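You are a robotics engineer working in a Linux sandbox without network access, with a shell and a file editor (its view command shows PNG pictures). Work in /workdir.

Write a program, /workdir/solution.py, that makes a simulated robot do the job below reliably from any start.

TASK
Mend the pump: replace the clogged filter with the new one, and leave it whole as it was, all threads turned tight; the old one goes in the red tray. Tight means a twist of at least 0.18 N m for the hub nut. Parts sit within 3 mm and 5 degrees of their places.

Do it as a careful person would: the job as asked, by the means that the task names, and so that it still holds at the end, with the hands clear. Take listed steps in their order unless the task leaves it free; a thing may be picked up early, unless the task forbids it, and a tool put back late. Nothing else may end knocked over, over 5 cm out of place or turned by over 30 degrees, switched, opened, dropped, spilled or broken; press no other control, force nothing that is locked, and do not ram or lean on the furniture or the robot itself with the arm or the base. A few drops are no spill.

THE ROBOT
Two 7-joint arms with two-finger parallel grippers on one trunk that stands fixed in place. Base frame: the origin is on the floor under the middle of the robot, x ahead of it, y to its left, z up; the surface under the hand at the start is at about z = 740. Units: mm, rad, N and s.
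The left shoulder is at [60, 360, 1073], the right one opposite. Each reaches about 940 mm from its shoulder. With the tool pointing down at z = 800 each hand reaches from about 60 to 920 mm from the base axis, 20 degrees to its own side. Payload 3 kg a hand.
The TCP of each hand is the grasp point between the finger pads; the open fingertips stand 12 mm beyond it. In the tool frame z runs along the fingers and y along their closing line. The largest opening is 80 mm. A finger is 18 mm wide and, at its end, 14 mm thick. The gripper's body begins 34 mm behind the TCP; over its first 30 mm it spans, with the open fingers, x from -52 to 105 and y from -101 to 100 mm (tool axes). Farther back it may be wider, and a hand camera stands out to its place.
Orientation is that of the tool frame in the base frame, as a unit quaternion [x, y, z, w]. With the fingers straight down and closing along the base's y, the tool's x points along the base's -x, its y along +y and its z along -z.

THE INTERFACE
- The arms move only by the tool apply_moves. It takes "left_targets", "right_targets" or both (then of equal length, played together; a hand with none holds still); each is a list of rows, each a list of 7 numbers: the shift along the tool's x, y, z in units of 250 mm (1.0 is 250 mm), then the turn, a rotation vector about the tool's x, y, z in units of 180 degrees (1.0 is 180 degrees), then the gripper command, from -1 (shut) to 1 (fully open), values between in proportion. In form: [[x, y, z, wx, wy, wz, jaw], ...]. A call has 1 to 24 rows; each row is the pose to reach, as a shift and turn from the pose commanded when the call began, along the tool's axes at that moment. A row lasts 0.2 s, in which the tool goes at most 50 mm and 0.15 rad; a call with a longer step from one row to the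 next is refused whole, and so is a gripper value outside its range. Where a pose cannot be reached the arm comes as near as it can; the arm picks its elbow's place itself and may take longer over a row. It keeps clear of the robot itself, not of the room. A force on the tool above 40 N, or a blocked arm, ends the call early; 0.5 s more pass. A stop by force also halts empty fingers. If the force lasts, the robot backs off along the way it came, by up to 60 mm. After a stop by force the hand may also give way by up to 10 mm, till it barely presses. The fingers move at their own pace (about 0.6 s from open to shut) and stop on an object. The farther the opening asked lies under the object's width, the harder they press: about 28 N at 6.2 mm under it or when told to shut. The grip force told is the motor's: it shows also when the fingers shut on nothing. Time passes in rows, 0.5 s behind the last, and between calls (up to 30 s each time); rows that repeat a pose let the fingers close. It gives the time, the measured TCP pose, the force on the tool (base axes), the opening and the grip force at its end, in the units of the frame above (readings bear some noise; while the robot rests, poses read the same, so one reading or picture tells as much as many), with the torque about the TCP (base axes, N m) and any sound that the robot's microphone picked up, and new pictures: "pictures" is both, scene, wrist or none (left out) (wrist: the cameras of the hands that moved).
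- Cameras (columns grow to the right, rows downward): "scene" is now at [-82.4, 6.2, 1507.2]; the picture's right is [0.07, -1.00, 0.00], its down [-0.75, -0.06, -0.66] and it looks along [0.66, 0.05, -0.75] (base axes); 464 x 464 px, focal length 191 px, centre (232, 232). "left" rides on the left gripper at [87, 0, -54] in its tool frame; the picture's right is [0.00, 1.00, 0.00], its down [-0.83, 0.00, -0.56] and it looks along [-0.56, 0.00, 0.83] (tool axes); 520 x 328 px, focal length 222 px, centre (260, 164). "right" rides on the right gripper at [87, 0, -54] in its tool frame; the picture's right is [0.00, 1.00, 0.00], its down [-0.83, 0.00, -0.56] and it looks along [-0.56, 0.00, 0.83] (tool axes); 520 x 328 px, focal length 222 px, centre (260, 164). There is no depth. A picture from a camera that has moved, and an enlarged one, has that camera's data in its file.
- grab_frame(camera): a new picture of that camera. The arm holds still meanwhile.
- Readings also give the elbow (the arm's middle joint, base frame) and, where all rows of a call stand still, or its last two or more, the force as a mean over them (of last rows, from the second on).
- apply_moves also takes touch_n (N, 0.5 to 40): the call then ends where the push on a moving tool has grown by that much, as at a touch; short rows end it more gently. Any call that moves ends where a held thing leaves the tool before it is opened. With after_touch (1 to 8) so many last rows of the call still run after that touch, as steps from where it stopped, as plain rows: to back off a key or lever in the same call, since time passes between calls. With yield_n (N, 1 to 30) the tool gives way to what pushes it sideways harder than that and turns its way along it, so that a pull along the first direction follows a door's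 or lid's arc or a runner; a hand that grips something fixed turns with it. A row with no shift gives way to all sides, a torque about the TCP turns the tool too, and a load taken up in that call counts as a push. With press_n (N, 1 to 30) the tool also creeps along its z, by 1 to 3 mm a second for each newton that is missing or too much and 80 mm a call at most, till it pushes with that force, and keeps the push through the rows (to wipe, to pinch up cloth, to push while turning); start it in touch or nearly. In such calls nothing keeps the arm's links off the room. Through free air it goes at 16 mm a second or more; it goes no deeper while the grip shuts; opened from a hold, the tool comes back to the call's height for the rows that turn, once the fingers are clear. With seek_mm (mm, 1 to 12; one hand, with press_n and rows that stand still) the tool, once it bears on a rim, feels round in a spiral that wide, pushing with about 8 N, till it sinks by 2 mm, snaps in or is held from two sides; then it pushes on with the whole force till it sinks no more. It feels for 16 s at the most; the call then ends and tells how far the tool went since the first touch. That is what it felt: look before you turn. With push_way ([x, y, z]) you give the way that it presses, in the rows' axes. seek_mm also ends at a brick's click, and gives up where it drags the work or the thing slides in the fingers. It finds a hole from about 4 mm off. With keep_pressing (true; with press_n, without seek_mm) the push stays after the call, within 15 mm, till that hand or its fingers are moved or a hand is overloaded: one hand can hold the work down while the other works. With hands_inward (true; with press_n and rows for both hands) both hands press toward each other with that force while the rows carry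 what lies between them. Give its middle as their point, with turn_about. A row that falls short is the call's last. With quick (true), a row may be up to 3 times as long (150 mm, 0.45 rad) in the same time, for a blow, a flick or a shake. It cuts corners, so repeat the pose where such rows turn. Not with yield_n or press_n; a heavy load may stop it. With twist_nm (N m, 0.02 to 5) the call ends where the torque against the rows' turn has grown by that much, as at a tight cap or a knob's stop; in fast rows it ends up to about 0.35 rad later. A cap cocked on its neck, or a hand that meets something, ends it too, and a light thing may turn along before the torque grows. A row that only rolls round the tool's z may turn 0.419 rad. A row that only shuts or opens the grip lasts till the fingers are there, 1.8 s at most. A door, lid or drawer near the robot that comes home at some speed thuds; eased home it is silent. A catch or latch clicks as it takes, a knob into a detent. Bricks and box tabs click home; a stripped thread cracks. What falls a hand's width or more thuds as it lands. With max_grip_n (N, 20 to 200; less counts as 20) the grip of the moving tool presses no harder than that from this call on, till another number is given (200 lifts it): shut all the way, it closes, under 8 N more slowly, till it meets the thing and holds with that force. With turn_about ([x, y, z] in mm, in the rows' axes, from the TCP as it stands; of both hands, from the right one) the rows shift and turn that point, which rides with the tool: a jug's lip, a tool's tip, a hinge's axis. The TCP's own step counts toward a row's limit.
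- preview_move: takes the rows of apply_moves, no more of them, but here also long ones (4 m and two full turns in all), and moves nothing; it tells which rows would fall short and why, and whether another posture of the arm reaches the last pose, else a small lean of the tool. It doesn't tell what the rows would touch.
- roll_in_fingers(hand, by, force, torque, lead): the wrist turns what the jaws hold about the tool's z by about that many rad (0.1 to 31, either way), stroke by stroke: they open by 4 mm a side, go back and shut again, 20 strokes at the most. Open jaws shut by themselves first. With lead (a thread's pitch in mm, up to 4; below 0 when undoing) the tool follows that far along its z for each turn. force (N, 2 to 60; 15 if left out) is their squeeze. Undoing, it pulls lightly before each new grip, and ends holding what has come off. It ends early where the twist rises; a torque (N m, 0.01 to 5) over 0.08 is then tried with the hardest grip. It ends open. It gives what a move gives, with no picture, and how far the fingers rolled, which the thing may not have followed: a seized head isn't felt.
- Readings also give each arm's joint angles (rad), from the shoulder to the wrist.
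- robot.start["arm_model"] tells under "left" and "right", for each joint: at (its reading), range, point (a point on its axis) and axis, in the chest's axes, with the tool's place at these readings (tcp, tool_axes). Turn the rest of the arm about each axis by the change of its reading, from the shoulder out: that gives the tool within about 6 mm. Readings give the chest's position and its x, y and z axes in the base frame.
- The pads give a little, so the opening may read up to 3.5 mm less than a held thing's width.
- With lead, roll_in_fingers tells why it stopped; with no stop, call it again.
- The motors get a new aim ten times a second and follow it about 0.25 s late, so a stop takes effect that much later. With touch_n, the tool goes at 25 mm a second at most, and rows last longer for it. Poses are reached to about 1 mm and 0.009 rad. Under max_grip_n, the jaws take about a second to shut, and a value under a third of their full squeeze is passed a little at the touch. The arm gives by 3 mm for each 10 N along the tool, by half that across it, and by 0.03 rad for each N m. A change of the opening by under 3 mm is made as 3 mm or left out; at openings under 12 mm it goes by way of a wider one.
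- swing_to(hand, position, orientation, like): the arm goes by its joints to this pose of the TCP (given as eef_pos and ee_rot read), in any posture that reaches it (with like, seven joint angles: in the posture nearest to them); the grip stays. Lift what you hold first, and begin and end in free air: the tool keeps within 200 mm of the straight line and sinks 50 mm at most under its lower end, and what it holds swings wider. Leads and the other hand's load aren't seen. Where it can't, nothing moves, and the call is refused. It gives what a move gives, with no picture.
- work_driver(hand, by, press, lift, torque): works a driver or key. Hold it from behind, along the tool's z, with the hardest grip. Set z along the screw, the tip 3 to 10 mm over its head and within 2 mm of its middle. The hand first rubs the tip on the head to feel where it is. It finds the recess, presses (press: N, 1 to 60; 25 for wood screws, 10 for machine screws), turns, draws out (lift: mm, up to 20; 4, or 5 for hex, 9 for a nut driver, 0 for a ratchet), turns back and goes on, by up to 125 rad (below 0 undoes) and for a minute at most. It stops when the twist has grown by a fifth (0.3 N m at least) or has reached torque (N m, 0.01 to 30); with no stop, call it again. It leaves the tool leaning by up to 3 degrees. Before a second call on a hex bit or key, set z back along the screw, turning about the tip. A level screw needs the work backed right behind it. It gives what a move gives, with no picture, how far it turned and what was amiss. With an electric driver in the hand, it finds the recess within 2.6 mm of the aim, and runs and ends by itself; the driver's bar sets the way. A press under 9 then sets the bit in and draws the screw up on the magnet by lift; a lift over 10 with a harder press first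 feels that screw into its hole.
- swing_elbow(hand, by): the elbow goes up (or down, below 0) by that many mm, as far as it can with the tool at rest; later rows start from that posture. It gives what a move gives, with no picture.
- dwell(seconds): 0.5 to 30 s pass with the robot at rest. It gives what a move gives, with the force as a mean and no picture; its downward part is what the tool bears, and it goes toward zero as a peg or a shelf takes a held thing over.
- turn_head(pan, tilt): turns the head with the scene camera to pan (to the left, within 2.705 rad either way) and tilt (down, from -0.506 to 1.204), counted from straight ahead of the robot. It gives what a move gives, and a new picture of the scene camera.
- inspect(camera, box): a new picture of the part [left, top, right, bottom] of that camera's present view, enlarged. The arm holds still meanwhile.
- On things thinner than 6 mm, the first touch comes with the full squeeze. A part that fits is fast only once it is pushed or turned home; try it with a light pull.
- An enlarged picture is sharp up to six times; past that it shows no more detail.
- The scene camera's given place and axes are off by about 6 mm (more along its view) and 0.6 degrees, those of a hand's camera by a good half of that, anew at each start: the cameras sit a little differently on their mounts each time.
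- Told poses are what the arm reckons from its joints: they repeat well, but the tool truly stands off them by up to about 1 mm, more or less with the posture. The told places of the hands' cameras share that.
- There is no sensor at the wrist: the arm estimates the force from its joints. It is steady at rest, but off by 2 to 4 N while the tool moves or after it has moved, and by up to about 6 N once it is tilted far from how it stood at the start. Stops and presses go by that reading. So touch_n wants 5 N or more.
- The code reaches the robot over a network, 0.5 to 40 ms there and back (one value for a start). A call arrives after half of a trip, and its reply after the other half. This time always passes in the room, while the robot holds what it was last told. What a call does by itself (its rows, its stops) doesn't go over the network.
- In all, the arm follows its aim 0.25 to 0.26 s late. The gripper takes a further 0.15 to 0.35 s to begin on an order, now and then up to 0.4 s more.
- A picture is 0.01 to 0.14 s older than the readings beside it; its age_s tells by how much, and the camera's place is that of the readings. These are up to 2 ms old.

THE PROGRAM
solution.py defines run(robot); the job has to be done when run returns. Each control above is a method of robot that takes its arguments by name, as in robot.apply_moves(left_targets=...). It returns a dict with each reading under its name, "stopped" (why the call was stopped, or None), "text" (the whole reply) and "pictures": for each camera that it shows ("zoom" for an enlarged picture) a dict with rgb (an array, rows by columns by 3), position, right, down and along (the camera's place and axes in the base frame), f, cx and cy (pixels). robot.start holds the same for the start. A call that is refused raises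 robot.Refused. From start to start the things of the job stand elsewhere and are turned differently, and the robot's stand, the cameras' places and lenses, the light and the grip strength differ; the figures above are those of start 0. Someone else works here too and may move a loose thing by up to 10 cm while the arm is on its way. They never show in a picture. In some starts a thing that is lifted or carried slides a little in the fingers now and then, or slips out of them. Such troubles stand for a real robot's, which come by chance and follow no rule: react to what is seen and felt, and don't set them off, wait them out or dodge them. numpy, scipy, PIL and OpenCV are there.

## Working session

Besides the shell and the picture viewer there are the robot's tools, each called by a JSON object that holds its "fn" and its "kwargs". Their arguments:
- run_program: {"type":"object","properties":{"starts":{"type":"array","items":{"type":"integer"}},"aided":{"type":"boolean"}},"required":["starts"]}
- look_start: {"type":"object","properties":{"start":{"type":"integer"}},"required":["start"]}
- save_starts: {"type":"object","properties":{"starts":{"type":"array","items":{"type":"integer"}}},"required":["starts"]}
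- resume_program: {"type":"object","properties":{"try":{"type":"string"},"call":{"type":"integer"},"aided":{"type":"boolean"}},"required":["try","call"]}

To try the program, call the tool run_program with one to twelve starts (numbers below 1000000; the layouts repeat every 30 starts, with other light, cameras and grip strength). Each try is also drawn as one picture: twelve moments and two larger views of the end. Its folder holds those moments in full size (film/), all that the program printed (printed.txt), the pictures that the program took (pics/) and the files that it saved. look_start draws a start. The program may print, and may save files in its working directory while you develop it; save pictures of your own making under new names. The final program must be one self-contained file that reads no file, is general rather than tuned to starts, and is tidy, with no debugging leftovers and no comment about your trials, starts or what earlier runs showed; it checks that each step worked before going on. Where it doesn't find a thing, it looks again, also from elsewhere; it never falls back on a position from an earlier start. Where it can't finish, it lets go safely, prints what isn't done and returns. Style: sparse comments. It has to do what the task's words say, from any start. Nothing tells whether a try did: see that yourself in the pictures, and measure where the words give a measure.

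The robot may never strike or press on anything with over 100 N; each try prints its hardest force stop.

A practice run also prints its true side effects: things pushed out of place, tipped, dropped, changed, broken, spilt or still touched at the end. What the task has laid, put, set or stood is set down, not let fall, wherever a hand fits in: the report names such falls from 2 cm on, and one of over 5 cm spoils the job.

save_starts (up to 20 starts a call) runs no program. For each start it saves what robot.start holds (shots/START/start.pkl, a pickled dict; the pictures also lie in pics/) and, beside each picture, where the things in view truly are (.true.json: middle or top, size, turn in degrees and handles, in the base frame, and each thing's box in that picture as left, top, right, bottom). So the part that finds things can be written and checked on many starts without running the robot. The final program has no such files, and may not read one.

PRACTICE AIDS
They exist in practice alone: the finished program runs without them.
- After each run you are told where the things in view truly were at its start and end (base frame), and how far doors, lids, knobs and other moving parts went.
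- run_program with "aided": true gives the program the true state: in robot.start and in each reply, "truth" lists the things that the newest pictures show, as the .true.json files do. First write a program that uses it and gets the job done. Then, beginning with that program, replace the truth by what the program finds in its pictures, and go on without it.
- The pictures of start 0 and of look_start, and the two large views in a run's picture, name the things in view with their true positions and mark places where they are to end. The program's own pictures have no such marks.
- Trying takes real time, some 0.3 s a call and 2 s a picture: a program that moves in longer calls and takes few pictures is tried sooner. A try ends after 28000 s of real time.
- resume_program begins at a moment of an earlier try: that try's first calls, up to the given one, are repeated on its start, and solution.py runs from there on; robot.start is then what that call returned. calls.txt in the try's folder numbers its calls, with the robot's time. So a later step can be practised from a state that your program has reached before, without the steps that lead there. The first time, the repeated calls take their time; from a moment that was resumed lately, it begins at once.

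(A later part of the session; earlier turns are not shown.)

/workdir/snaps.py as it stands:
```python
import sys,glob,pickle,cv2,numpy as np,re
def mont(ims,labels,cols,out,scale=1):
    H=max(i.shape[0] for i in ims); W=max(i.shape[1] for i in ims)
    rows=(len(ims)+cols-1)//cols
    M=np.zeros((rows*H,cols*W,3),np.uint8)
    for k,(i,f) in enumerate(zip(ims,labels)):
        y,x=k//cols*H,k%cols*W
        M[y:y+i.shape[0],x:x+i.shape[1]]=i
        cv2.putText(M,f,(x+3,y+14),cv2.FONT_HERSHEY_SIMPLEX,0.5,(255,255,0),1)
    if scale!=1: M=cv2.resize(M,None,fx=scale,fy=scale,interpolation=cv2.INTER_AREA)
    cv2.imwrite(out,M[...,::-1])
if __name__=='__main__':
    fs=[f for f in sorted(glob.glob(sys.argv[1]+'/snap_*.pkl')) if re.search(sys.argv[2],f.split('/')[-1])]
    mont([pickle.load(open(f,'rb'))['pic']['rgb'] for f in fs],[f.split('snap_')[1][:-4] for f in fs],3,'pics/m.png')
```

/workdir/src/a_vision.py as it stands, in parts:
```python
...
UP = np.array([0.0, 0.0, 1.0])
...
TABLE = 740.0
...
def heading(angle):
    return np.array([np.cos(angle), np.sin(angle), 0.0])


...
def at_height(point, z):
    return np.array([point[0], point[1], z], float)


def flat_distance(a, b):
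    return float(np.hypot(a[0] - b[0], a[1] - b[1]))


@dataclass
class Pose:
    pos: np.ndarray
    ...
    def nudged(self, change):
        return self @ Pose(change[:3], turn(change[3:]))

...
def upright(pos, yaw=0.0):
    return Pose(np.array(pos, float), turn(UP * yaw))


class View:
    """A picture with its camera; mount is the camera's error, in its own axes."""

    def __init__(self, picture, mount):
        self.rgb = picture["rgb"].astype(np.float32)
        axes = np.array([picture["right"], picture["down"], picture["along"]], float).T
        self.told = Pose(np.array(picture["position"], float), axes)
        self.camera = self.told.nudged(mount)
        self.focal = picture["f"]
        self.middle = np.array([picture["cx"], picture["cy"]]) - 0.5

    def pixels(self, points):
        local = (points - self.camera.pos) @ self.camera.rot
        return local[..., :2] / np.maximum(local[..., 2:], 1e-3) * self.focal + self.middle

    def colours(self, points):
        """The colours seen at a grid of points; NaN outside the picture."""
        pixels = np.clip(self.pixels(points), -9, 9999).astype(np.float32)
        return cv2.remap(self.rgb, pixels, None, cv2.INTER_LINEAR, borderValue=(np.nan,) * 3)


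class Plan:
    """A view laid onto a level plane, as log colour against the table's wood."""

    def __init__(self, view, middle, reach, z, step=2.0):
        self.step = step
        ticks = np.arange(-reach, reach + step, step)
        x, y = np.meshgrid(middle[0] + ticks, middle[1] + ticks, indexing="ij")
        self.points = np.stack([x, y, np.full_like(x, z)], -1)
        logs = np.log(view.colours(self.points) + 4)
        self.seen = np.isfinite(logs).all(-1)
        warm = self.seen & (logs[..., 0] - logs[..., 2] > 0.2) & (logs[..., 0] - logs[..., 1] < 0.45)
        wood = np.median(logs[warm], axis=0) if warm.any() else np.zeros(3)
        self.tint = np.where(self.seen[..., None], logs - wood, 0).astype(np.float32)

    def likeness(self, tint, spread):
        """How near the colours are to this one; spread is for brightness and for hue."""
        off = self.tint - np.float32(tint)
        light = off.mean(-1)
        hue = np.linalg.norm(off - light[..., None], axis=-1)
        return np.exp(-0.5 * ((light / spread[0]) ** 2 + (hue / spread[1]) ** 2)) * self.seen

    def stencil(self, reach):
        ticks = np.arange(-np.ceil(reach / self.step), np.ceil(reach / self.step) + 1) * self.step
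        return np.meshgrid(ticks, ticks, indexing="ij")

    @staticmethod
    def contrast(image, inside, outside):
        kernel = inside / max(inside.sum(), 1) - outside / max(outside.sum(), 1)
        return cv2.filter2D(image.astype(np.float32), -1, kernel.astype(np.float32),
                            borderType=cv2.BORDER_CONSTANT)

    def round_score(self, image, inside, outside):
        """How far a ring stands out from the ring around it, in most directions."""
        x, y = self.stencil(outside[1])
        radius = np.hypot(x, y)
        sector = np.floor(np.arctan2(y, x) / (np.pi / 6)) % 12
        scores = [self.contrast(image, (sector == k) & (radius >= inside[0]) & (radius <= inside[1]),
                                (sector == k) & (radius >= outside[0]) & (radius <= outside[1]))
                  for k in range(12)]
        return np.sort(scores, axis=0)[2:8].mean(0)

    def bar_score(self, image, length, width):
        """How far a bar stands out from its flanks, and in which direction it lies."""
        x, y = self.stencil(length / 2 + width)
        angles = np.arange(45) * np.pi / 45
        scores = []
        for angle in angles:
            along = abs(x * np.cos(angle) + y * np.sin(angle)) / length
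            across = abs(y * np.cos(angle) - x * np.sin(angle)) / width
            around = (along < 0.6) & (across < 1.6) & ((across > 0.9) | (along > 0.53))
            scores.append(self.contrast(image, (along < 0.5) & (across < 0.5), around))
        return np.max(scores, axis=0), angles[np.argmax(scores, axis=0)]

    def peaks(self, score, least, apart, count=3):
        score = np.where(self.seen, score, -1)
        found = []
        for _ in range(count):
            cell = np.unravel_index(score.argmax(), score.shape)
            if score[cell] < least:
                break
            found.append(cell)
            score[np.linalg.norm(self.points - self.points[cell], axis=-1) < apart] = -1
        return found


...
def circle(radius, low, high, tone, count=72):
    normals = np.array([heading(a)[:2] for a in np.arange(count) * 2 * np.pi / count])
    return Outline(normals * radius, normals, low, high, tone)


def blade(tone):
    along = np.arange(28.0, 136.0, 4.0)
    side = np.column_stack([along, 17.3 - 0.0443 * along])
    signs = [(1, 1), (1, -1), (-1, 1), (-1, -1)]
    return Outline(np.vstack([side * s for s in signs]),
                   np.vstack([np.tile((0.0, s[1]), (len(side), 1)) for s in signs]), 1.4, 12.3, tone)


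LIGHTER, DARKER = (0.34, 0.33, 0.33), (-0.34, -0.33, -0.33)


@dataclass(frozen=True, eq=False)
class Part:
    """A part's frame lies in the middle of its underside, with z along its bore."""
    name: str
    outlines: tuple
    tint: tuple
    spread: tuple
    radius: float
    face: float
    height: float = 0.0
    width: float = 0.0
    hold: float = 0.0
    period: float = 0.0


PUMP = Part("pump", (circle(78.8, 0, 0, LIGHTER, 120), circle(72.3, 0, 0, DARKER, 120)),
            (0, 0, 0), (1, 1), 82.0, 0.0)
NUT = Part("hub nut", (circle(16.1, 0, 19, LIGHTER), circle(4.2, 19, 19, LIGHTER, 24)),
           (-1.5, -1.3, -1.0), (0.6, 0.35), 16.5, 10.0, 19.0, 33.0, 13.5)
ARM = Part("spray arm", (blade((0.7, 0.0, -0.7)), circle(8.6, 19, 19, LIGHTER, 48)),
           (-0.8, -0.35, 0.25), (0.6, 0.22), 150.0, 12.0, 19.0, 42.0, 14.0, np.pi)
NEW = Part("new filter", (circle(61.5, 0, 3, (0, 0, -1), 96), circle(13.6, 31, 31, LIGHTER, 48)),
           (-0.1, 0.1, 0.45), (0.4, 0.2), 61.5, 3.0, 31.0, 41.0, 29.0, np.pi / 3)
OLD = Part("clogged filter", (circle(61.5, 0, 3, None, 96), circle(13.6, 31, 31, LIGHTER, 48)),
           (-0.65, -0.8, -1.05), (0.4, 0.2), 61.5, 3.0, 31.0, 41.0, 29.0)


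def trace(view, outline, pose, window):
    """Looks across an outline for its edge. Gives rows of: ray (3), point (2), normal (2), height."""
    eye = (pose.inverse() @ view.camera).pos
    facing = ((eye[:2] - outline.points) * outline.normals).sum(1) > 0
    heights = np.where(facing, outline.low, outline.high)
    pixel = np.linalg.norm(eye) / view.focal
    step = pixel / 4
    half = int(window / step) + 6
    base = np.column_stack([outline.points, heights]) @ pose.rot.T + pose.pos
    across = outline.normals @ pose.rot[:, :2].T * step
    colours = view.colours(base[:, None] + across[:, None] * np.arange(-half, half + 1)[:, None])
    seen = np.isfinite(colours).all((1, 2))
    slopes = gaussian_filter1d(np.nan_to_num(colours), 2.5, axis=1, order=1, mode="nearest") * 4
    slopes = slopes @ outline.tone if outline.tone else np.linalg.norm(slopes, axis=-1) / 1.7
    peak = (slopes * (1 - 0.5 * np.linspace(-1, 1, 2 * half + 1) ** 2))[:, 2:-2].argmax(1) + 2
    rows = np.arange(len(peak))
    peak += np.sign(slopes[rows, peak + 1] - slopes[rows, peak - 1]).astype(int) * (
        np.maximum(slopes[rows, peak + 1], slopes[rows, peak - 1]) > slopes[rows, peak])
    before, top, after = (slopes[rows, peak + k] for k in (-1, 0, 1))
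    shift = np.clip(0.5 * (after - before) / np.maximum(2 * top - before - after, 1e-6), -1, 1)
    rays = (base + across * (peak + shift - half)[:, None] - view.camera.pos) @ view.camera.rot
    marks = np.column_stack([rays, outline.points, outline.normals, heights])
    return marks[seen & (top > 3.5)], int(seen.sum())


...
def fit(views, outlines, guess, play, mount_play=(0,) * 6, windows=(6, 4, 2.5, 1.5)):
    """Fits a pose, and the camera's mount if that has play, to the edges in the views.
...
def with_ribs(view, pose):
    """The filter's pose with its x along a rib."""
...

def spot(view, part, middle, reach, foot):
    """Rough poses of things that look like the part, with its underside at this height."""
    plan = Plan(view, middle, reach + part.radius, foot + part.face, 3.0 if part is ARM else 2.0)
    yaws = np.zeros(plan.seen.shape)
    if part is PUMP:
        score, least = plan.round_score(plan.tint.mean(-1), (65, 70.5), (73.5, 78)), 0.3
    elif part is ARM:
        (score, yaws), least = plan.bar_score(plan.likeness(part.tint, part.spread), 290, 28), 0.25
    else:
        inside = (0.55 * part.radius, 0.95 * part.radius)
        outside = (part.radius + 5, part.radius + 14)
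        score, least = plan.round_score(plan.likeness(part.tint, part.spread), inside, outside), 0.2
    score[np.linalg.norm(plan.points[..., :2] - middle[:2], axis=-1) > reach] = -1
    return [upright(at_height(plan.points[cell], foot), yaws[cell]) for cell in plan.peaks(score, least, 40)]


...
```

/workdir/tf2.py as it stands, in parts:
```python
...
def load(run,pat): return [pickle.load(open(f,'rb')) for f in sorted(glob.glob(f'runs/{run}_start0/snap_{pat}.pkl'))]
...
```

View /workdir/pics/m.png

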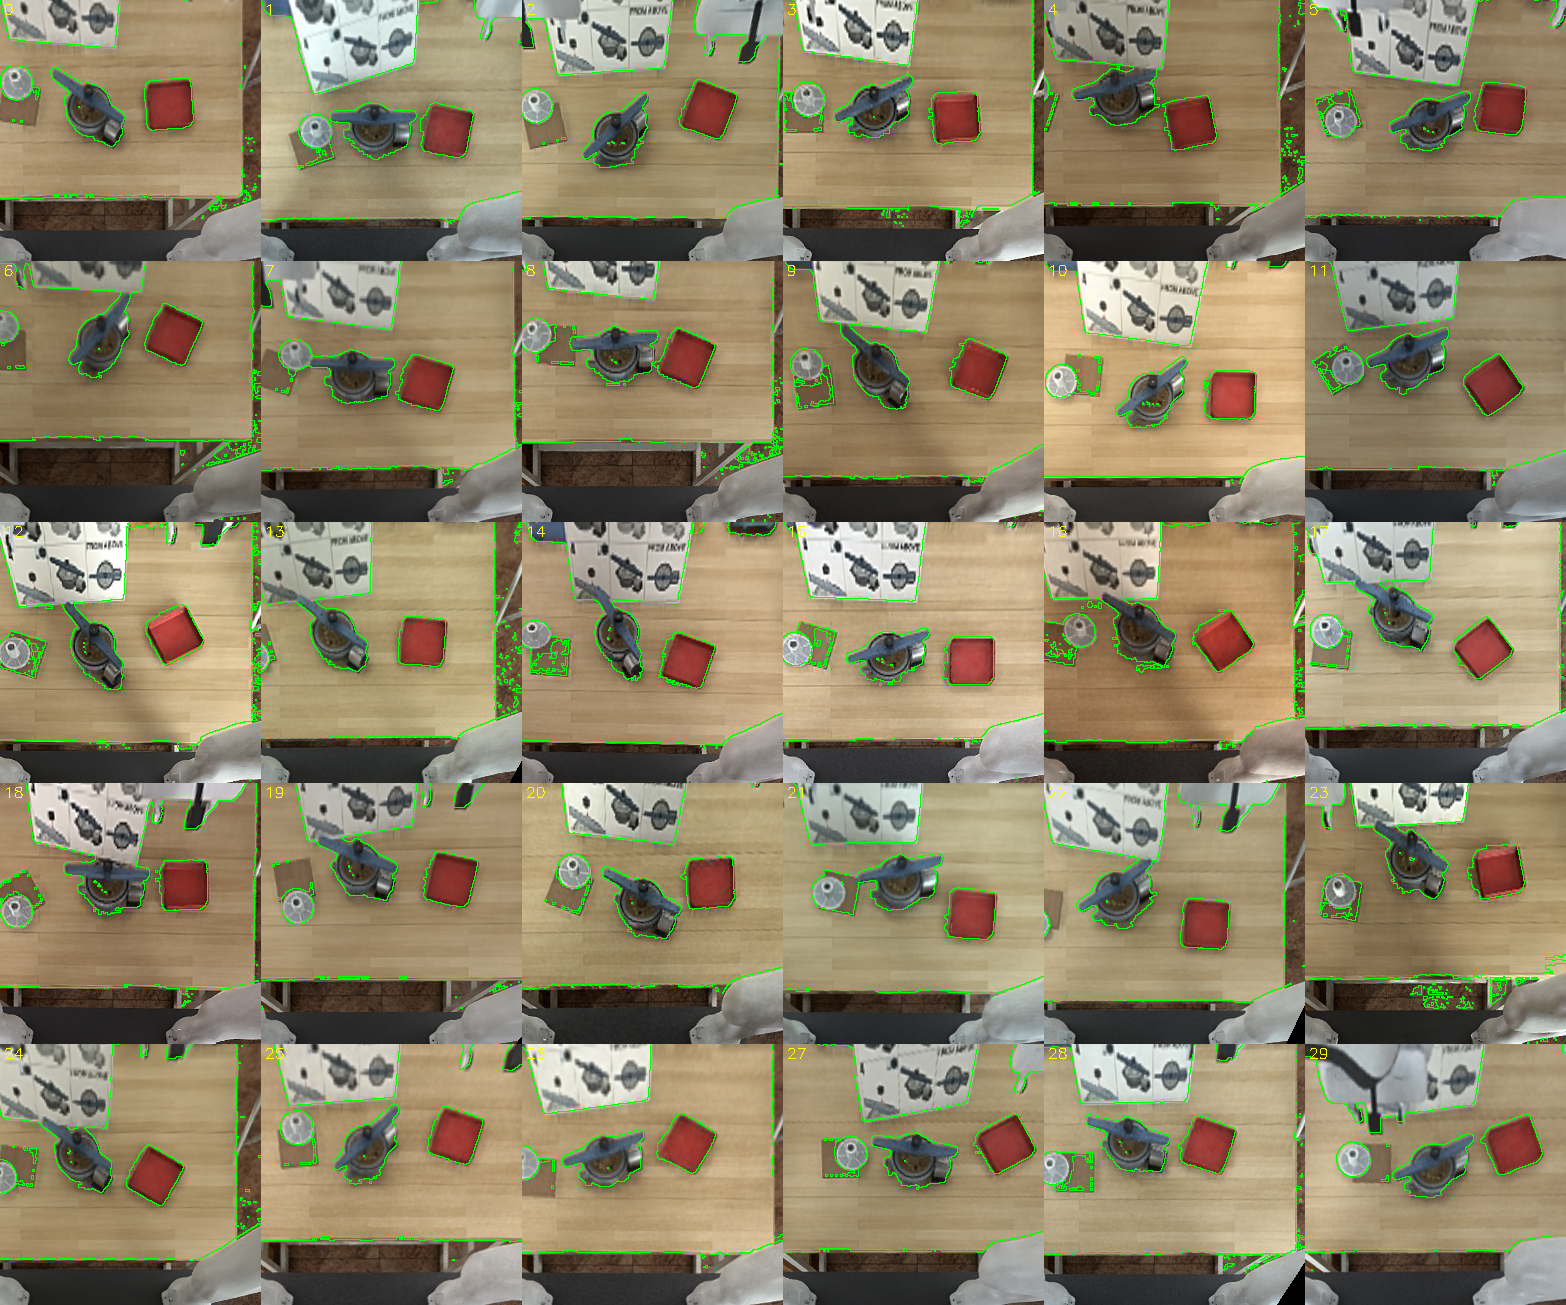

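```bash
cd /workdir; python3 - <<'EOF'
s=open('src/a_vision.py').read()
a=s.index('class Plan:'); b=s.index('@dataclass\nclass Outline')
s=s[:a]+'''class Plan:
    """A view laid onto a level plane, as log colour against the table's wood."""

    def __init__(self, view, middle, reach, z, step=2.0):
        self.step = step
        ticks = np.arange(-reach, reach + step, step)
        x, y = np.meshgrid(middle[0] + ticks, middle[1] + ticks, indexing="ij")
        self.points = np.stack([x, y, np.full_like(x, z)], -1)
        logs = np.log(view.colours(self.points) + 4)
        self.seen = np.isfinite(logs).all(-1)
        self.tint = np.where(self.seen[..., None], logs - view.wood(), 0).astype(np.float32)

    def likeness(self, tint, spread):
        """How near the colours are to this one; spread is for brightness and for hue."""
        off = self.tint - np.float32(tint)
        light = off.mean(-1)
        hue = np.linalg.norm(off - light[..., None], axis=-1)
        return np.exp(-0.5 * ((light / spread[0]) ** 2 + (hue / spread[1]) ** 2)) * self.seen

    def bare(self):
        return self.likeness((0, 0, 0), (0.25, 0.09)) > 0.3

    def distances(self, point):
        return np.linalg.norm(self.points[..., :2] - point[:2], axis=-1)

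    def stencil(self, reach):
        ticks = np.arange(-np.ceil(reach / self.step), np.ceil(reach / self.step) + 1) * self.step
        return np.meshgrid(ticks, ticks, indexing="ij")

    @staticmethod
    def contrast(image, inside, outside):
        kernel = inside / max(inside.sum(), 1) - outside / max(outside.sum(), 1)
        return cv2.filter2D(image.astype(np.float32), -1, kernel.astype(np.float32),
                            borderType=cv2.BORDER_CONSTANT)

    def round_score(self, image, high, low):
        """How far one ring stands out from another, in most directions."""
        x, y = self.stencil(max(high + low))
        radius = np.hypot(x, y)
        sector = np.floor(np.arctan2(y, x) / (np.pi / 4)) % 8
        scores = [self.contrast(image, (sector == k) & (radius >= high[0]) & (radius <= high[1]),
                                (sector == k) & (radius >= low[0]) & (radius <= low[1]))
                  for k in range(8)]
        return np.sort(scores, axis=0)[1:6].mean(0)

    def peaks(self, score, least, count):
        score = score.copy()
        found = []
        for _ in range(count):
            cell = np.unravel_index(score.argmax(), score.shape)
            if score[cell] < least:
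                break
            found.append(self.points[cell])
            score[self.distances(self.points[cell]) < 30] = -1
        return found


'''+s[b:]
s=s.replace('''borderValue=(np.nan,) * 3)

''','''borderValue=(np.nan,) * 3)

    def wood(self):
        """The log colour of the table, which is the lightest of the large warm areas."""
        logs = np.log(self.rgb[::4, ::4].reshape(-1, 3) + 4)
        warm = logs[(logs[:, 0] - logs[:, 2] > 0.2) & (logs[:, 0] - logs[:, 1] < 0.4)]
        if len(warm) < 50:
            return np.median(logs, axis=0)
        return np.median(warm[warm[:, 1] > np.percentile(warm[:, 1], 85) - 0.35], axis=0)

''',1)
a=s.index('LIGHTER, DARKER'); b=s.index('def trace(')
s=s[:a]+'''LIGHTER, DARKER = (0.34, 0.33, 0.33), (-0.34, -0.33, -0.33)


@dataclass(frozen=True, eq=False)
class Part:
    """A part's frame lies in the middle of its underside, with z along its bore.

    From afar, it shows as a ring of its tint at the height of its face, beside a ring of another colour.
    It is gripped across its width, with the TCP at the height hold. It looks the same after a turn by period.
    """
    name: str
    outlines: tuple
    tint: tuple
    spread: tuple
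    rings: tuple
    face: float
    height: float = 0.0
    width: float = 0.0
    hold: float = 0.0
    period: float = 0.0


PUMP = Part("pump", (circle(78.8, 0, 0, LIGHTER, 120), circle(72.3, 0, 0, DARKER, 120)),
            (), (), ((65, 70.5), (73.5, 78)), 0.0)
NUT = Part("hub nut", (circle(16.1, 3.5, 19, LIGHTER), circle(4.2, 19, 19, LIGHTER, 24)),
           (-1.5, -1.3, -1.0), (0.6, 0.35), ((7, 15), (22, 30)), 11.0, 19.0, 33.0, 14.0)
ARM = Part("spray arm", (blade((0.7, 0.0, -0.7)), circle(8.6, 19, 19, LIGHTER, 48)),
           (-0.7, -0.25, 0.35), (0.5, 0.25), ((11, 19), (1, 7)), 19.0, 19.0, 42.0, 14.0, np.pi)
NEW = Part("new filter", (circle(61.3, 1, 4, (0, 0, -1), 96), circle(13.6, 31, 31, LIGHTER, 48)),
           (-0.1, 0.1, 0.45), (0.4, 0.2), ((34, 58), (66, 75)), 3.0, 31.0, 41.0, 28.0, np.pi / 3)
OLD = Part("clogged filter", (circle(61.3, 1, 4, None, 96), circle(13.6, 31, 31, LIGHTER, 48)),
           (-0.65, -0.8, -1.05), (0.4, 0.2), ((34, 58), (66, 75)), 3.0, 31.0, 41.0, 28.0)


'''+s[b:]
a=s.index('def spot(view')
s=s[:a]+'''def with_blades(view, pose):
    """The spray arm's pose with its x along the blades."""
    angles = np.radians(np.arange(180.0))
    spokes = np.array([heading(a) for a in angles])
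    points = spokes[:, None] * np.r_[-130:-40:3.0, 40:130:3.0][:, None] + 10 * UP
    logs = np.log(view.colours(points @ pose.rot.T + pose.pos) + 4) - view.wood()
    seen = np.isfinite(logs).all(-1)
    blue = np.nan_to_num(logs[..., 2] - logs[..., 0]) > 0.8
    score = gaussian_filter1d(blue.sum(1) / np.maximum(seen.sum(1), 10), 4, mode="wrap")
    return pose.nudged(np.array([0, 0, 0, 0, 0, angles[score.argmax()]]))


def spot(view, part, middle, reach, foot, count=4):
    """Rough poses of things that look like the part, with its underside at this height."""
    plan = Plan(view, middle, reach + 80, foot + part.face)
    image = plan.likeness(part.tint, part.spread) if part.tint else plan.tint.mean(-1)
    score = np.where(plan.distances(middle) < reach, plan.round_score(image, *part.rings), -1)
    return [upright(at_height(point, foot)) for point in plan.peaks(score, 0.15, count)]


def recognise(view, part, guess, loose=False):
    """The part's exact pose near the guess, or None; a loose part may lie aslant and at another height."""
    if part is ARM:
        guess = with_blades(view, guess)
    play = (8, 8, 6 * loose, 0.15 * loose, 0.15 * loose, 0.1 * (part is ARM))
    pose, _, shares = fit([view], part.outlines, guess, play, windows=(8, 6, 4, 2.5, 1.5))
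    if shares.min() < 0.5:
        return None
    return with_ribs(view, pose) if part is NEW else pose


def spot_tray(view, middle, reach):
    """The middle of the red tray, or None; a part of it may be hidden."""
    plan = Plan(view, middle, reach + 130, TABLE + 22, 3.0)
    red = plan.tint[..., 0] - plan.tint[..., 1] > 0.55
    image = red.astype(float) - plan.bare()
    x, y = plan.stencil(145)
    scores = []
    for angle in np.radians(np.arange(0, 90, 5)):
        out = np.maximum(abs(x * np.cos(angle) + y * np.sin(angle)), abs(y * np.cos(angle) - x * np.sin(angle)))
        scores.append(plan.contrast(image, (out > 62) & (out < 85), (out > 85) & (out < 105)))
    score = np.where(plan.distances(middle) < reach, np.max(scores, axis=0), -1)
    found = plan.peaks(score, 0.7, 1)
    return at_height(found[0], TABLE) if found else None


def free_place(view, pump, shoulder, length, taken):
    """The best pose on bare table for a thing of this length, beside the pump and in easy reach."""
    plan = Plan(view, pump, 600, TABLE, 4.0)
    bare = cv2.morphologyEx(plan.bare().astype(np.uint8), cv2.MORPH_CLOSE, np.ones((2, 2), np.uint8))
    for point in taken:
        bare[plan.distances(point) < 40] = 0
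    room = cv2.distanceTransform(bare, cv2.DIST_L2, 5) * plan.step
    away, reach = plan.distances(pump), plan.distances(shoulder)
    cost = (0.08 * away + 2.0 * np.maximum(265 - away, 0) + 0.3 * np.maximum(abs(reach - 520) - 140, 0)
            + 0.3 * np.maximum(plan.points[..., :2] - pump[:2], 0).sum(-1))
    x, y = plan.stencil(length / 2)
    options = []
    for yaw in np.radians(np.arange(0, 180, 15)):
        line = (abs(y * np.cos(yaw) - x * np.sin(yaw)) < plan.step) & (np.hypot(x, y) <= length / 2)
        least = cv2.erode(room, line.astype(np.uint8))
        score = np.where(least > 40, np.minimum(least, 85) - cost, -np.inf)
        cell = np.unravel_index(score.argmax(), score.shape)
        options.append((score[cell], yaw, cell))
    score, yaw, cell = max(options)
    return upright(plan.points[cell], yaw) if np.isfinite(score) else None
'''
open('src/a_vision.py','w').write(s)
EOF
cat > tp.py <<'EOF'
import sys,pickle,json,time; sys.path.insert(0,'src')
from a_vision import *
from snaps import mont
ims=[]; sh=np.array([60,-360.,0])
for s in range(30):
    d=pickle.load(open(f'shots/{s}/start.pkl','rb'))
    T={t['name']:t for c in('scene','left','right') for t in json.load(open(f'shots/{s}/pics/000_{c}.true.json'))['things']}
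    c=np.array(T['hub nut']['centre'],float)
    v=View(d['pictures']['scene'],np.zeros(6)); p=Plan(v,np.array([550,-130.]),520,TABLE,4)
    im=np.nan_to_num(v.colours(p.points)).astype(np.uint8)
    w=p.bare().astype(np.uint8)
    w=cv2.morphologyEx(w,cv2.MORPH_CLOSE,np.ones((2,2),np.uint8))
    e=cv2.morphologyEx(w,cv2.MORPH_GRADIENT,np.ones((2,2),np.uint8))
    im[e>0]=(0,255,0); t0=time.time()
    A=free_place(v,c,sh,280,[]); pts=[A.pos+k*heading(A.yaw) for k in range(-140,141,35)]
    N=free_place(v,c,sh,0,pts)
    px=lambda q:(int((q[1]+650)/4),int((q[0]-30)/4))
    cv2.line(im,px(pts[0]),px(pts[-1]),(0,0,255),7); cv2.circle(im,px(N.pos),4,(0,0,0),-1)
    tr=spot_tray(v,np.array([600.,-200]),450)
    P=spot(v,PUMP,np.array([600.,0]),400,801)
    print(s,A.pos[:2].round(),round(flat_distance(A.pos,sh)),N.pos[:2].round(),round(flat_distance(N.pos,sh)),'tray',None if tr is None else round(flat_distance(tr,T['red tray']['centre'])),'pump',[round(flat_distance(q.pos,c)) for q in P],'new',[round(flat_distance(q.pos,T['new filter']['centre'])) for q in spot(v,NEW,np.array([600.,200]),450,748)],'%.1f'%(time.time()-t0))
    ims.append(im[::-1,::-1])
mont(ims,[str(i) for i in range(30)],6,'pics/m.png')
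EOF
python3 tp.py
```

```text
0 [ 384. -125.] 400 [ 472. -357.] 412 tray 14 pump [10] new [12, 383, 18, 339] 0.6
1 [ 498. -531.] 470 [ 366. -267.] 320 tray 12 pump [7] new [10, 200, 437, 20] 0.5
2 [ 440. -322.] 382 [ 340. -206.] 320 tray 14 pump [9, 380] new [9, 504, 227, 461] 0.5
3 [ 362. -129.] 380 [ 438. -425.] 384 tray 14 pump [6, 366, 347] new [8, 388, 349, 235] 0.5
4 [359.  56.] 512 [ 623. -368.] 563 tray 12 pump [16, 302] new [16, 466, 365, 28] 0.5
5 [ 446. -384.] 387 [ 526. -620.] 534 tray 3 pump [6, 440] new [11, 466, 382, 263] 0.5
6 [ 521. -237.] 477 [ 661. -445.] 607 tray 16 pump [20] new [23, 442, 278, 53] 0.5
7 [ 342. -105.] 380 [ 438. -405.] 381 tray 9 pump [] new [17, 358, 178, 315] 0.5
8 [ 477. -202.] 446 [ 585. -418.] 528 tray 8 pump [10] new [10, 421, 455, 262] 0.4
9 [318.  -4.] 440 [ 434. -200.] 407 tray 6 pump [9, 358] new [7, 244, 465, 425] 0.4
10 [ 401. -541.] 386 [ 357. -273.] 309 tray 2 pump [5] new [4, 277, 500, 422] 0.4
11 [360. -58.] 426 [ 428. -466.] 383 tray 16 pump [11] new [12, 428, 380, 42] 0.4
12 [282. -55.] 377 [ 422. -227.] 386 tray 19 pump [12, 151, 136, 402] new [11, 228, 413, 269] 0.5
13 [305.  52.] 479 [ 421. -144.] 421 tray 21 pump [17] new [17, 450, 408, 483] 0.5
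14 [329.  -9.] 442 [ 445. -429.] 391 tray 30 pump [23, 307, 300] new [23, 461, 556, 519] 0.5
15 [ 491. -555.] 473 [ 343. -251.] 303 tray 2 pump [5, 388, 155, 480] new [3, 400, 447, 483] 0.5
16 [ 347. -593.] 370 [ 535. -509.] 498 tray 13 pump [10] new [13, 28, 180, 294] 0.5
17 [380.  17.] 494 [ 380. -235.] 344 tray 9 pump [11, 362, 308] new [13, 434, 365, 405] 0.4
18 [ 365. -126.] 384 [ 485. -258.] 437 tray 11 pump [15, 403, 160, 277] new [18, 499, 435, 348] 0.5
19 [424.  -8.] 506 [ 524. -252.] 476 tray 20 pump [16] new [20, 499, 465, 26] 0.5
20 [ 441. -380.] 382 [ 397. -552.] 388 tray 11 pump [16, 466, 437] new [15, 389, 313, 345] 0.5
21 [371. -87.] 414 [ 635. -543.] 603 tray 17 pump [13, 346] new [11, 388, 351, 304] 0.5
22 [303.  69.] 493 [ 563. -435.] 509 tray 3 pump [1] new [3, 534, 382, 436] 0.5
23 [443. -50.] 493 [ 523. -302.] 467 tray 14 pump [7, 303, 254] new [12, 329, 37, 309] 0.5
24 [312.  40.] 473 [ 440. -368.] 380 tray 14 pump [9] new [8, 359, 38, 283] 0.5
25 [ 448. -244.] 405 [ 528. -496.] 487 tray 9 pump [6] new [7, 372, 35, 328] 0.5
26 [ 419. -167.] 408 [ 543. -395.] 484 tray 19 pump [] new [8, 529, 269, 37] 0.5
27 [ 440. -391.] 381 [ 544. -379.] 484 tray 9 pump [9] new [12, 203, 379, 28] 0.5
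28 [372.  23.] 494 [ 496. -205.] 463 tray 17 pump [12] new [15, 563, 330, 519] 0.5
29 [ 441. -365.] 381 [ 389. -589.] 401 tray 15 pump [11] new [10, 290, 335, 265] 0.5
```

View /workdir/pics/m.png

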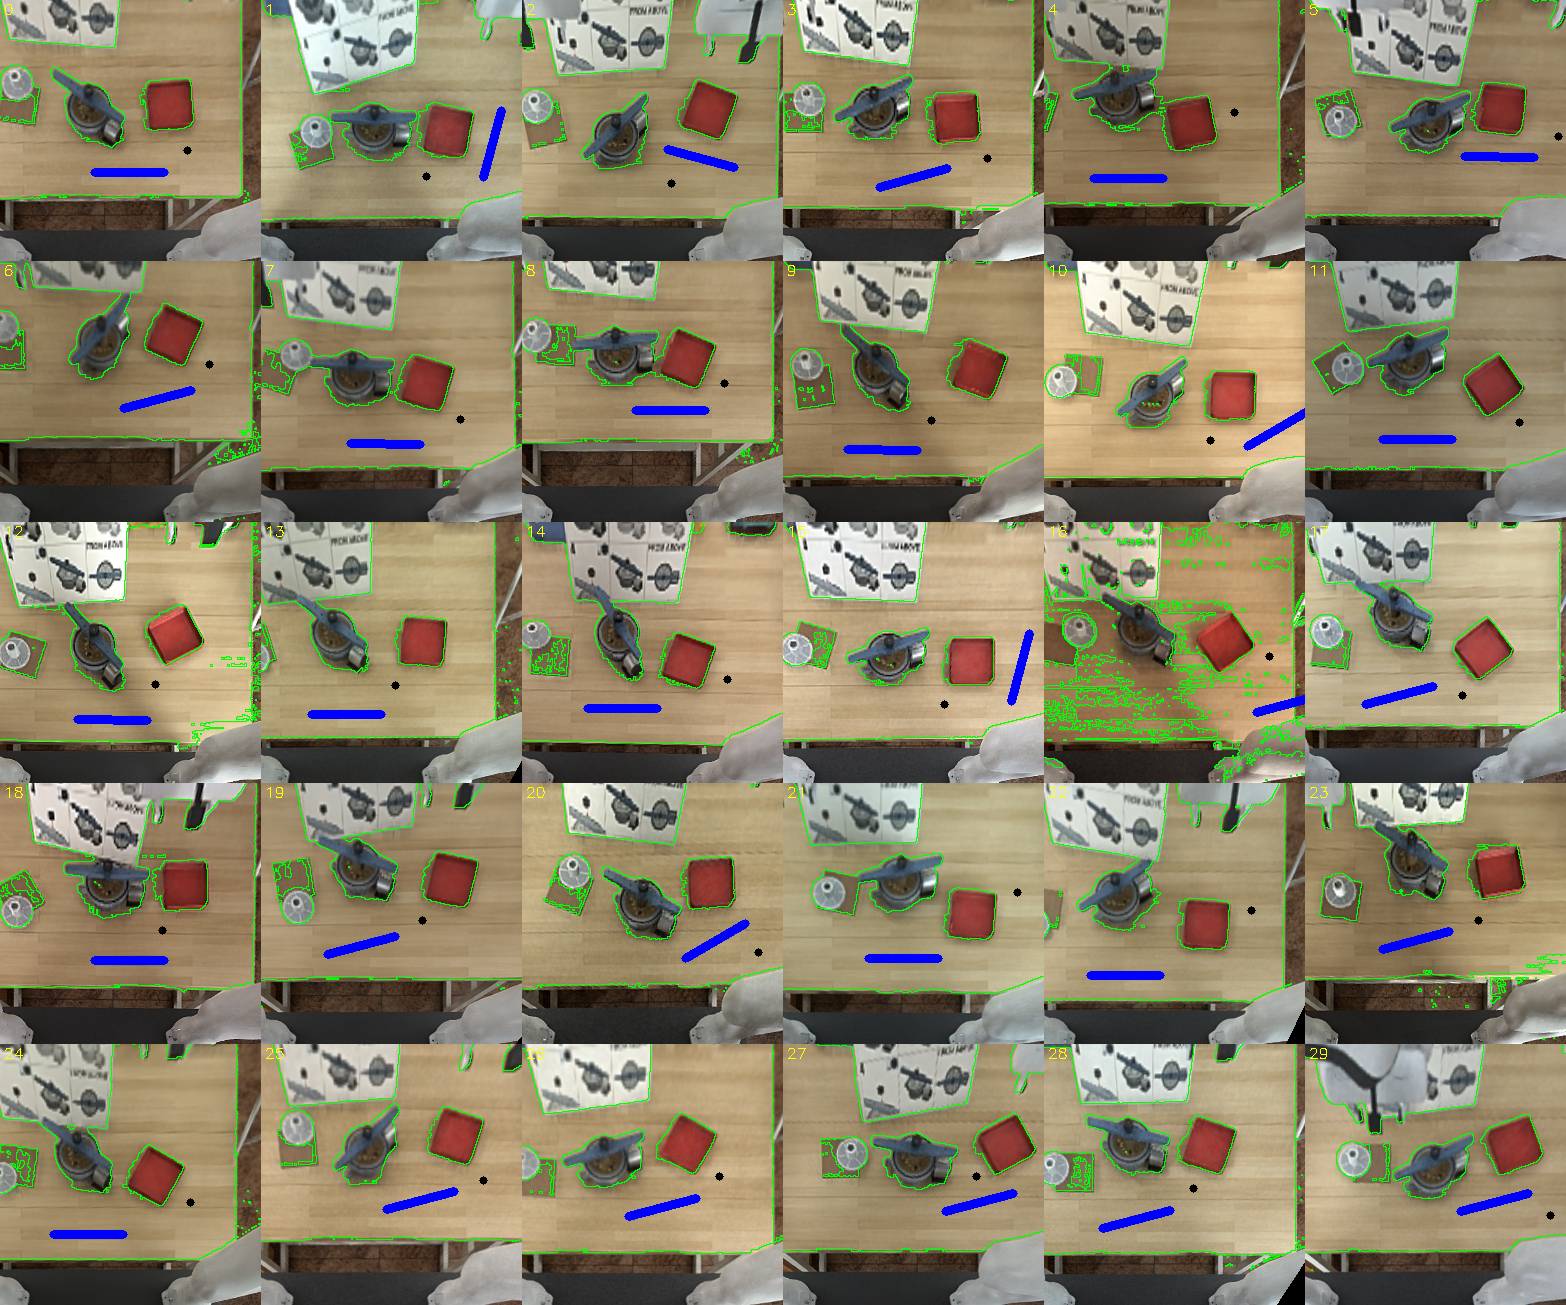

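```bash
cd /workdir; python3 - <<'EOF'
s=open('src/a_vision.py').read()
a=s.index('class View:'); b=s.index('class Plan:')
s=s[:a]+'''class View:
    """A picture; mount is its camera's error in its own axes, and hue the wood's as that camera sees it."""

    def __init__(self, picture, mount=np.zeros(6), hue=None):
        self.rgb = picture["rgb"].astype(np.float32)
        axes = np.array([picture["right"], picture["down"], picture["along"]], float).T
        self.camera = Pose(np.array(picture["position"], float), axes).nudged(mount)
        self.focal = picture["f"]
        self.middle = np.array([picture["cx"], picture["cy"]]) - 0.5
        self.hue = self.table_hue() if hue is None else hue

    def pixels(self, points):
        local = (points - self.camera.pos) @ self.camera.rot
        return local[..., :2] / np.maximum(local[..., 2:], 1e-3) * self.focal + self.middle

    def colours(self, points):
        """The colours seen at a grid of points; NaN outside the picture."""
        pixels = np.clip(self.pixels(points), -9, 9999).astype(np.float32)
        return cv2.remap(self.rgb, pixels, None, cv2.INTER_LINEAR, borderValue=(np.nan,) * 3)

    def table_hue(self):
        """The commonest warm hue on the table."""
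        x, y = np.mgrid[300:800:12.0, -500:500:12.0]
        logs = np.log(self.colours(np.stack([x, y, np.full_like(x, TABLE)], -1)) + 4).reshape(-1, 3)
        hues = (logs - logs.mean(1, keepdims=True))[np.nan_to_num(logs[:, 0] - logs[:, 2]) > 0.22]
        if not len(hues):
            return np.array([0.24, 0.04, -0.28])
        alike = np.linalg.norm(hues[::5, None] - hues, axis=-1) < 0.07
        return hues[alike[alike.sum(1).argmax()]].mean(0)

    def wood(self):
        """The table's log colour in this picture."""
        logs = np.log(self.rgb[::4, ::4].reshape(-1, 3) + 4)
        light = logs.mean(1)
        wooden = np.linalg.norm(logs - light[:, None] - self.hue, axis=1) < 0.08
        return self.hue + np.percentile(light[wooden] if wooden.sum() > 50 else light, 60)


'''+s[b:]
open('src/a_vision.py','w').write(s)
EOF
python3 - <<'EOF'
import sys,pickle,json,time; sys.path.insert(0,'/workdir/src')
from a_vision import *
np.set_printoptions(precision=2,suppress=True,linewidth=170)
for s in range(30):
    d=pickle.load(open(f'/workdir/shots/{s}/start.pkl','rb'))
    o=[]
    for c in('scene','left','right'):
        v=View(d['pictures'][c]); p=Plan(v,np.array([550,0.]),250,TABLE,4)
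        o.append(f"{v.hue} {v.wood().mean():.2f} {p.bare()[p.seen].mean():.2f}")
    print(s,*o)
EOF
```

```text
0 [ 0.19  0.04 -0.23] 4.95 0.76 [ 0.19  0.05 -0.23] 4.89 0.65 [ 0.19  0.05 -0.24] 4.91 0.62
1 [ 0.13  0.05 -0.18] 5.05 0.60 [ 0.11  0.05 -0.16] 5.25 0.54 [ 0.16  0.04 -0.2 ] 4.89 0.55
2 [ 0.17  0.06 -0.23] 4.95 0.76 [ 0.19  0.05 -0.24] 4.82 0.69 [ 0.19  0.06 -0.24] 4.84 0.68
3 [ 0.19  0.05 -0.24] 4.98 0.74 [ 0.2   0.05 -0.24] 4.94 0.66 [ 0.21  0.05 -0.26] 5.01 0.60
4 [ 0.22  0.05 -0.27] 4.78 0.65 [ 0.24  0.04 -0.28] 4.84 0.60 [ 0.27  0.04 -0.31] 4.86 0.49
5 [ 0.18  0.04 -0.22] 4.82 0.69 [ 0.19  0.03 -0.23] 4.72 0.57 [ 0.2   0.03 -0.23] 4.75 0.60
6 [ 0.2   0.05 -0.25] 4.77 0.72 [ 0.22  0.04 -0.26] 4.66 0.78 [ 0.21  0.05 -0.26] 4.75 0.59
7 [ 0.19  0.04 -0.23] 4.90 0.71 [ 0.19  0.04 -0.23] 4.85 0.63 [ 0.2   0.03 -0.24] 4.74 0.60
8 [ 0.19  0.04 -0.23] 4.94 0.60 [ 0.26  0.03 -0.3 ] 4.82 0.57 [ 0.2   0.04 -0.24] 4.80 0.63
9 [ 0.22  0.05 -0.27] 4.83 0.76 [ 0.21  0.05 -0.26] 4.89 0.64 [ 0.21  0.05 -0.26] 4.86 0.69
10 [ 0.21  0.05 -0.26] 5.16 0.71 [ 0.22  0.05 -0.28] 5.00 0.63 [ 0.22  0.05 -0.27] 5.11 0.64
11 [ 0.15  0.04 -0.2 ] 4.82 0.74 [ 0.2   0.04 -0.23] 4.74 0.61 [ 0.2   0.03 -0.24] 4.89 0.61
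12 [ 0.19  0.05 -0.24] 4.99 0.69 [ 0.16  0.06 -0.22] 4.90 0.55 [ 0.16  0.06 -0.22] 5.00 0.50
13 [ 0.17  0.07 -0.24] 5.04 0.71 [ 0.2   0.07 -0.26] 4.98 0.56 [ 0.18  0.07 -0.25] 4.99 0.59
14 [ 0.19  0.03 -0.22] 4.98 0.67 [ 0.19  0.04 -0.23] 4.96 0.56 [ 0.2   0.04 -0.24] 5.03 0.54
15 [ 0.17  0.03 -0.2 ] 5.15 0.72 [ 0.17  0.04 -0.22] 5.00 0.67 [ 0.22  0.04 -0.26] 5.16 0.66
16 [ 0.28  0.04 -0.32] 4.83 0.69 [ 0.21  0.05 -0.26] 4.84 0.52 [ 0.21  0.05 -0.26] 4.86 0.49
17 [ 0.13  0.04 -0.17] 5.15 0.78 [ 0.19  0.04 -0.23] 4.94 0.64 [ 0.16  0.05 -0.21] 5.02 0.66
18 [ 0.22  0.03 -0.25] 4.86 0.73 [ 0.22  0.04 -0.26] 4.74 0.57 [ 0.2   0.04 -0.24] 4.97 0.66
19 [ 0.19  0.04 -0.23] 4.92 0.79 [ 0.14  0.04 -0.19] 4.82 0.52 [ 0.23  0.03 -0.27] 4.82 0.68
20 [ 0.18  0.06 -0.24] 4.99 0.71 [ 0.25  0.06 -0.31] 4.82 0.65 [ 0.21  0.05 -0.26] 4.76 0.63
21 [ 0.13  0.06 -0.2 ] 5.03 0.70 [ 0.22  0.05 -0.27] 5.00 0.61 [ 0.2   0.04 -0.24] 4.94 0.56
22 [ 0.16  0.05 -0.21] 5.02 0.68 [ 0.2   0.05 -0.25] 4.94 0.63 [ 0.14  0.05 -0.19] 5.02 0.58
23 [ 0.2   0.06 -0.26] 4.85 0.79 [ 0.21  0.06 -0.27] 4.70 0.70 [ 0.19  0.06 -0.25] 4.74 0.71
24 [ 0.2   0.05 -0.25] 4.95 0.66 [ 0.2   0.05 -0.24] 4.95 0.39 [ 0.18  0.04 -0.23] 4.97 0.49
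25 [ 0.19  0.04 -0.23] 5.02 0.77 [ 0.16  0.04 -0.21] 4.82 0.64 [ 0.19  0.05 -0.23] 4.92 0.64
26 [ 0.19  0.04 -0.23] 5.04 0.75 [ 0.22  0.04 -0.26] 4.84 0.70 [ 0.23  0.04 -0.27] 4.93 0.68
27 [ 0.17  0.05 -0.22] 4.95 0.72 [ 0.2   0.04 -0.24] 4.85 0.60 [ 0.16  0.05 -0.21] 4.75 0.54
28 [ 0.14  0.04 -0.19] 5.09 0.71 [ 0.17  0.04 -0.21] 5.07 0.57 [ 0.17  0.04 -0.22] 5.05 0.63
29 [ 0.16  0.04 -0.2 ] 4.99 0.70 [ 0.16  0.03 -0.19] 4.80 0.70 [ 0.13  0.05 -0.18] 4.98 0.66
```

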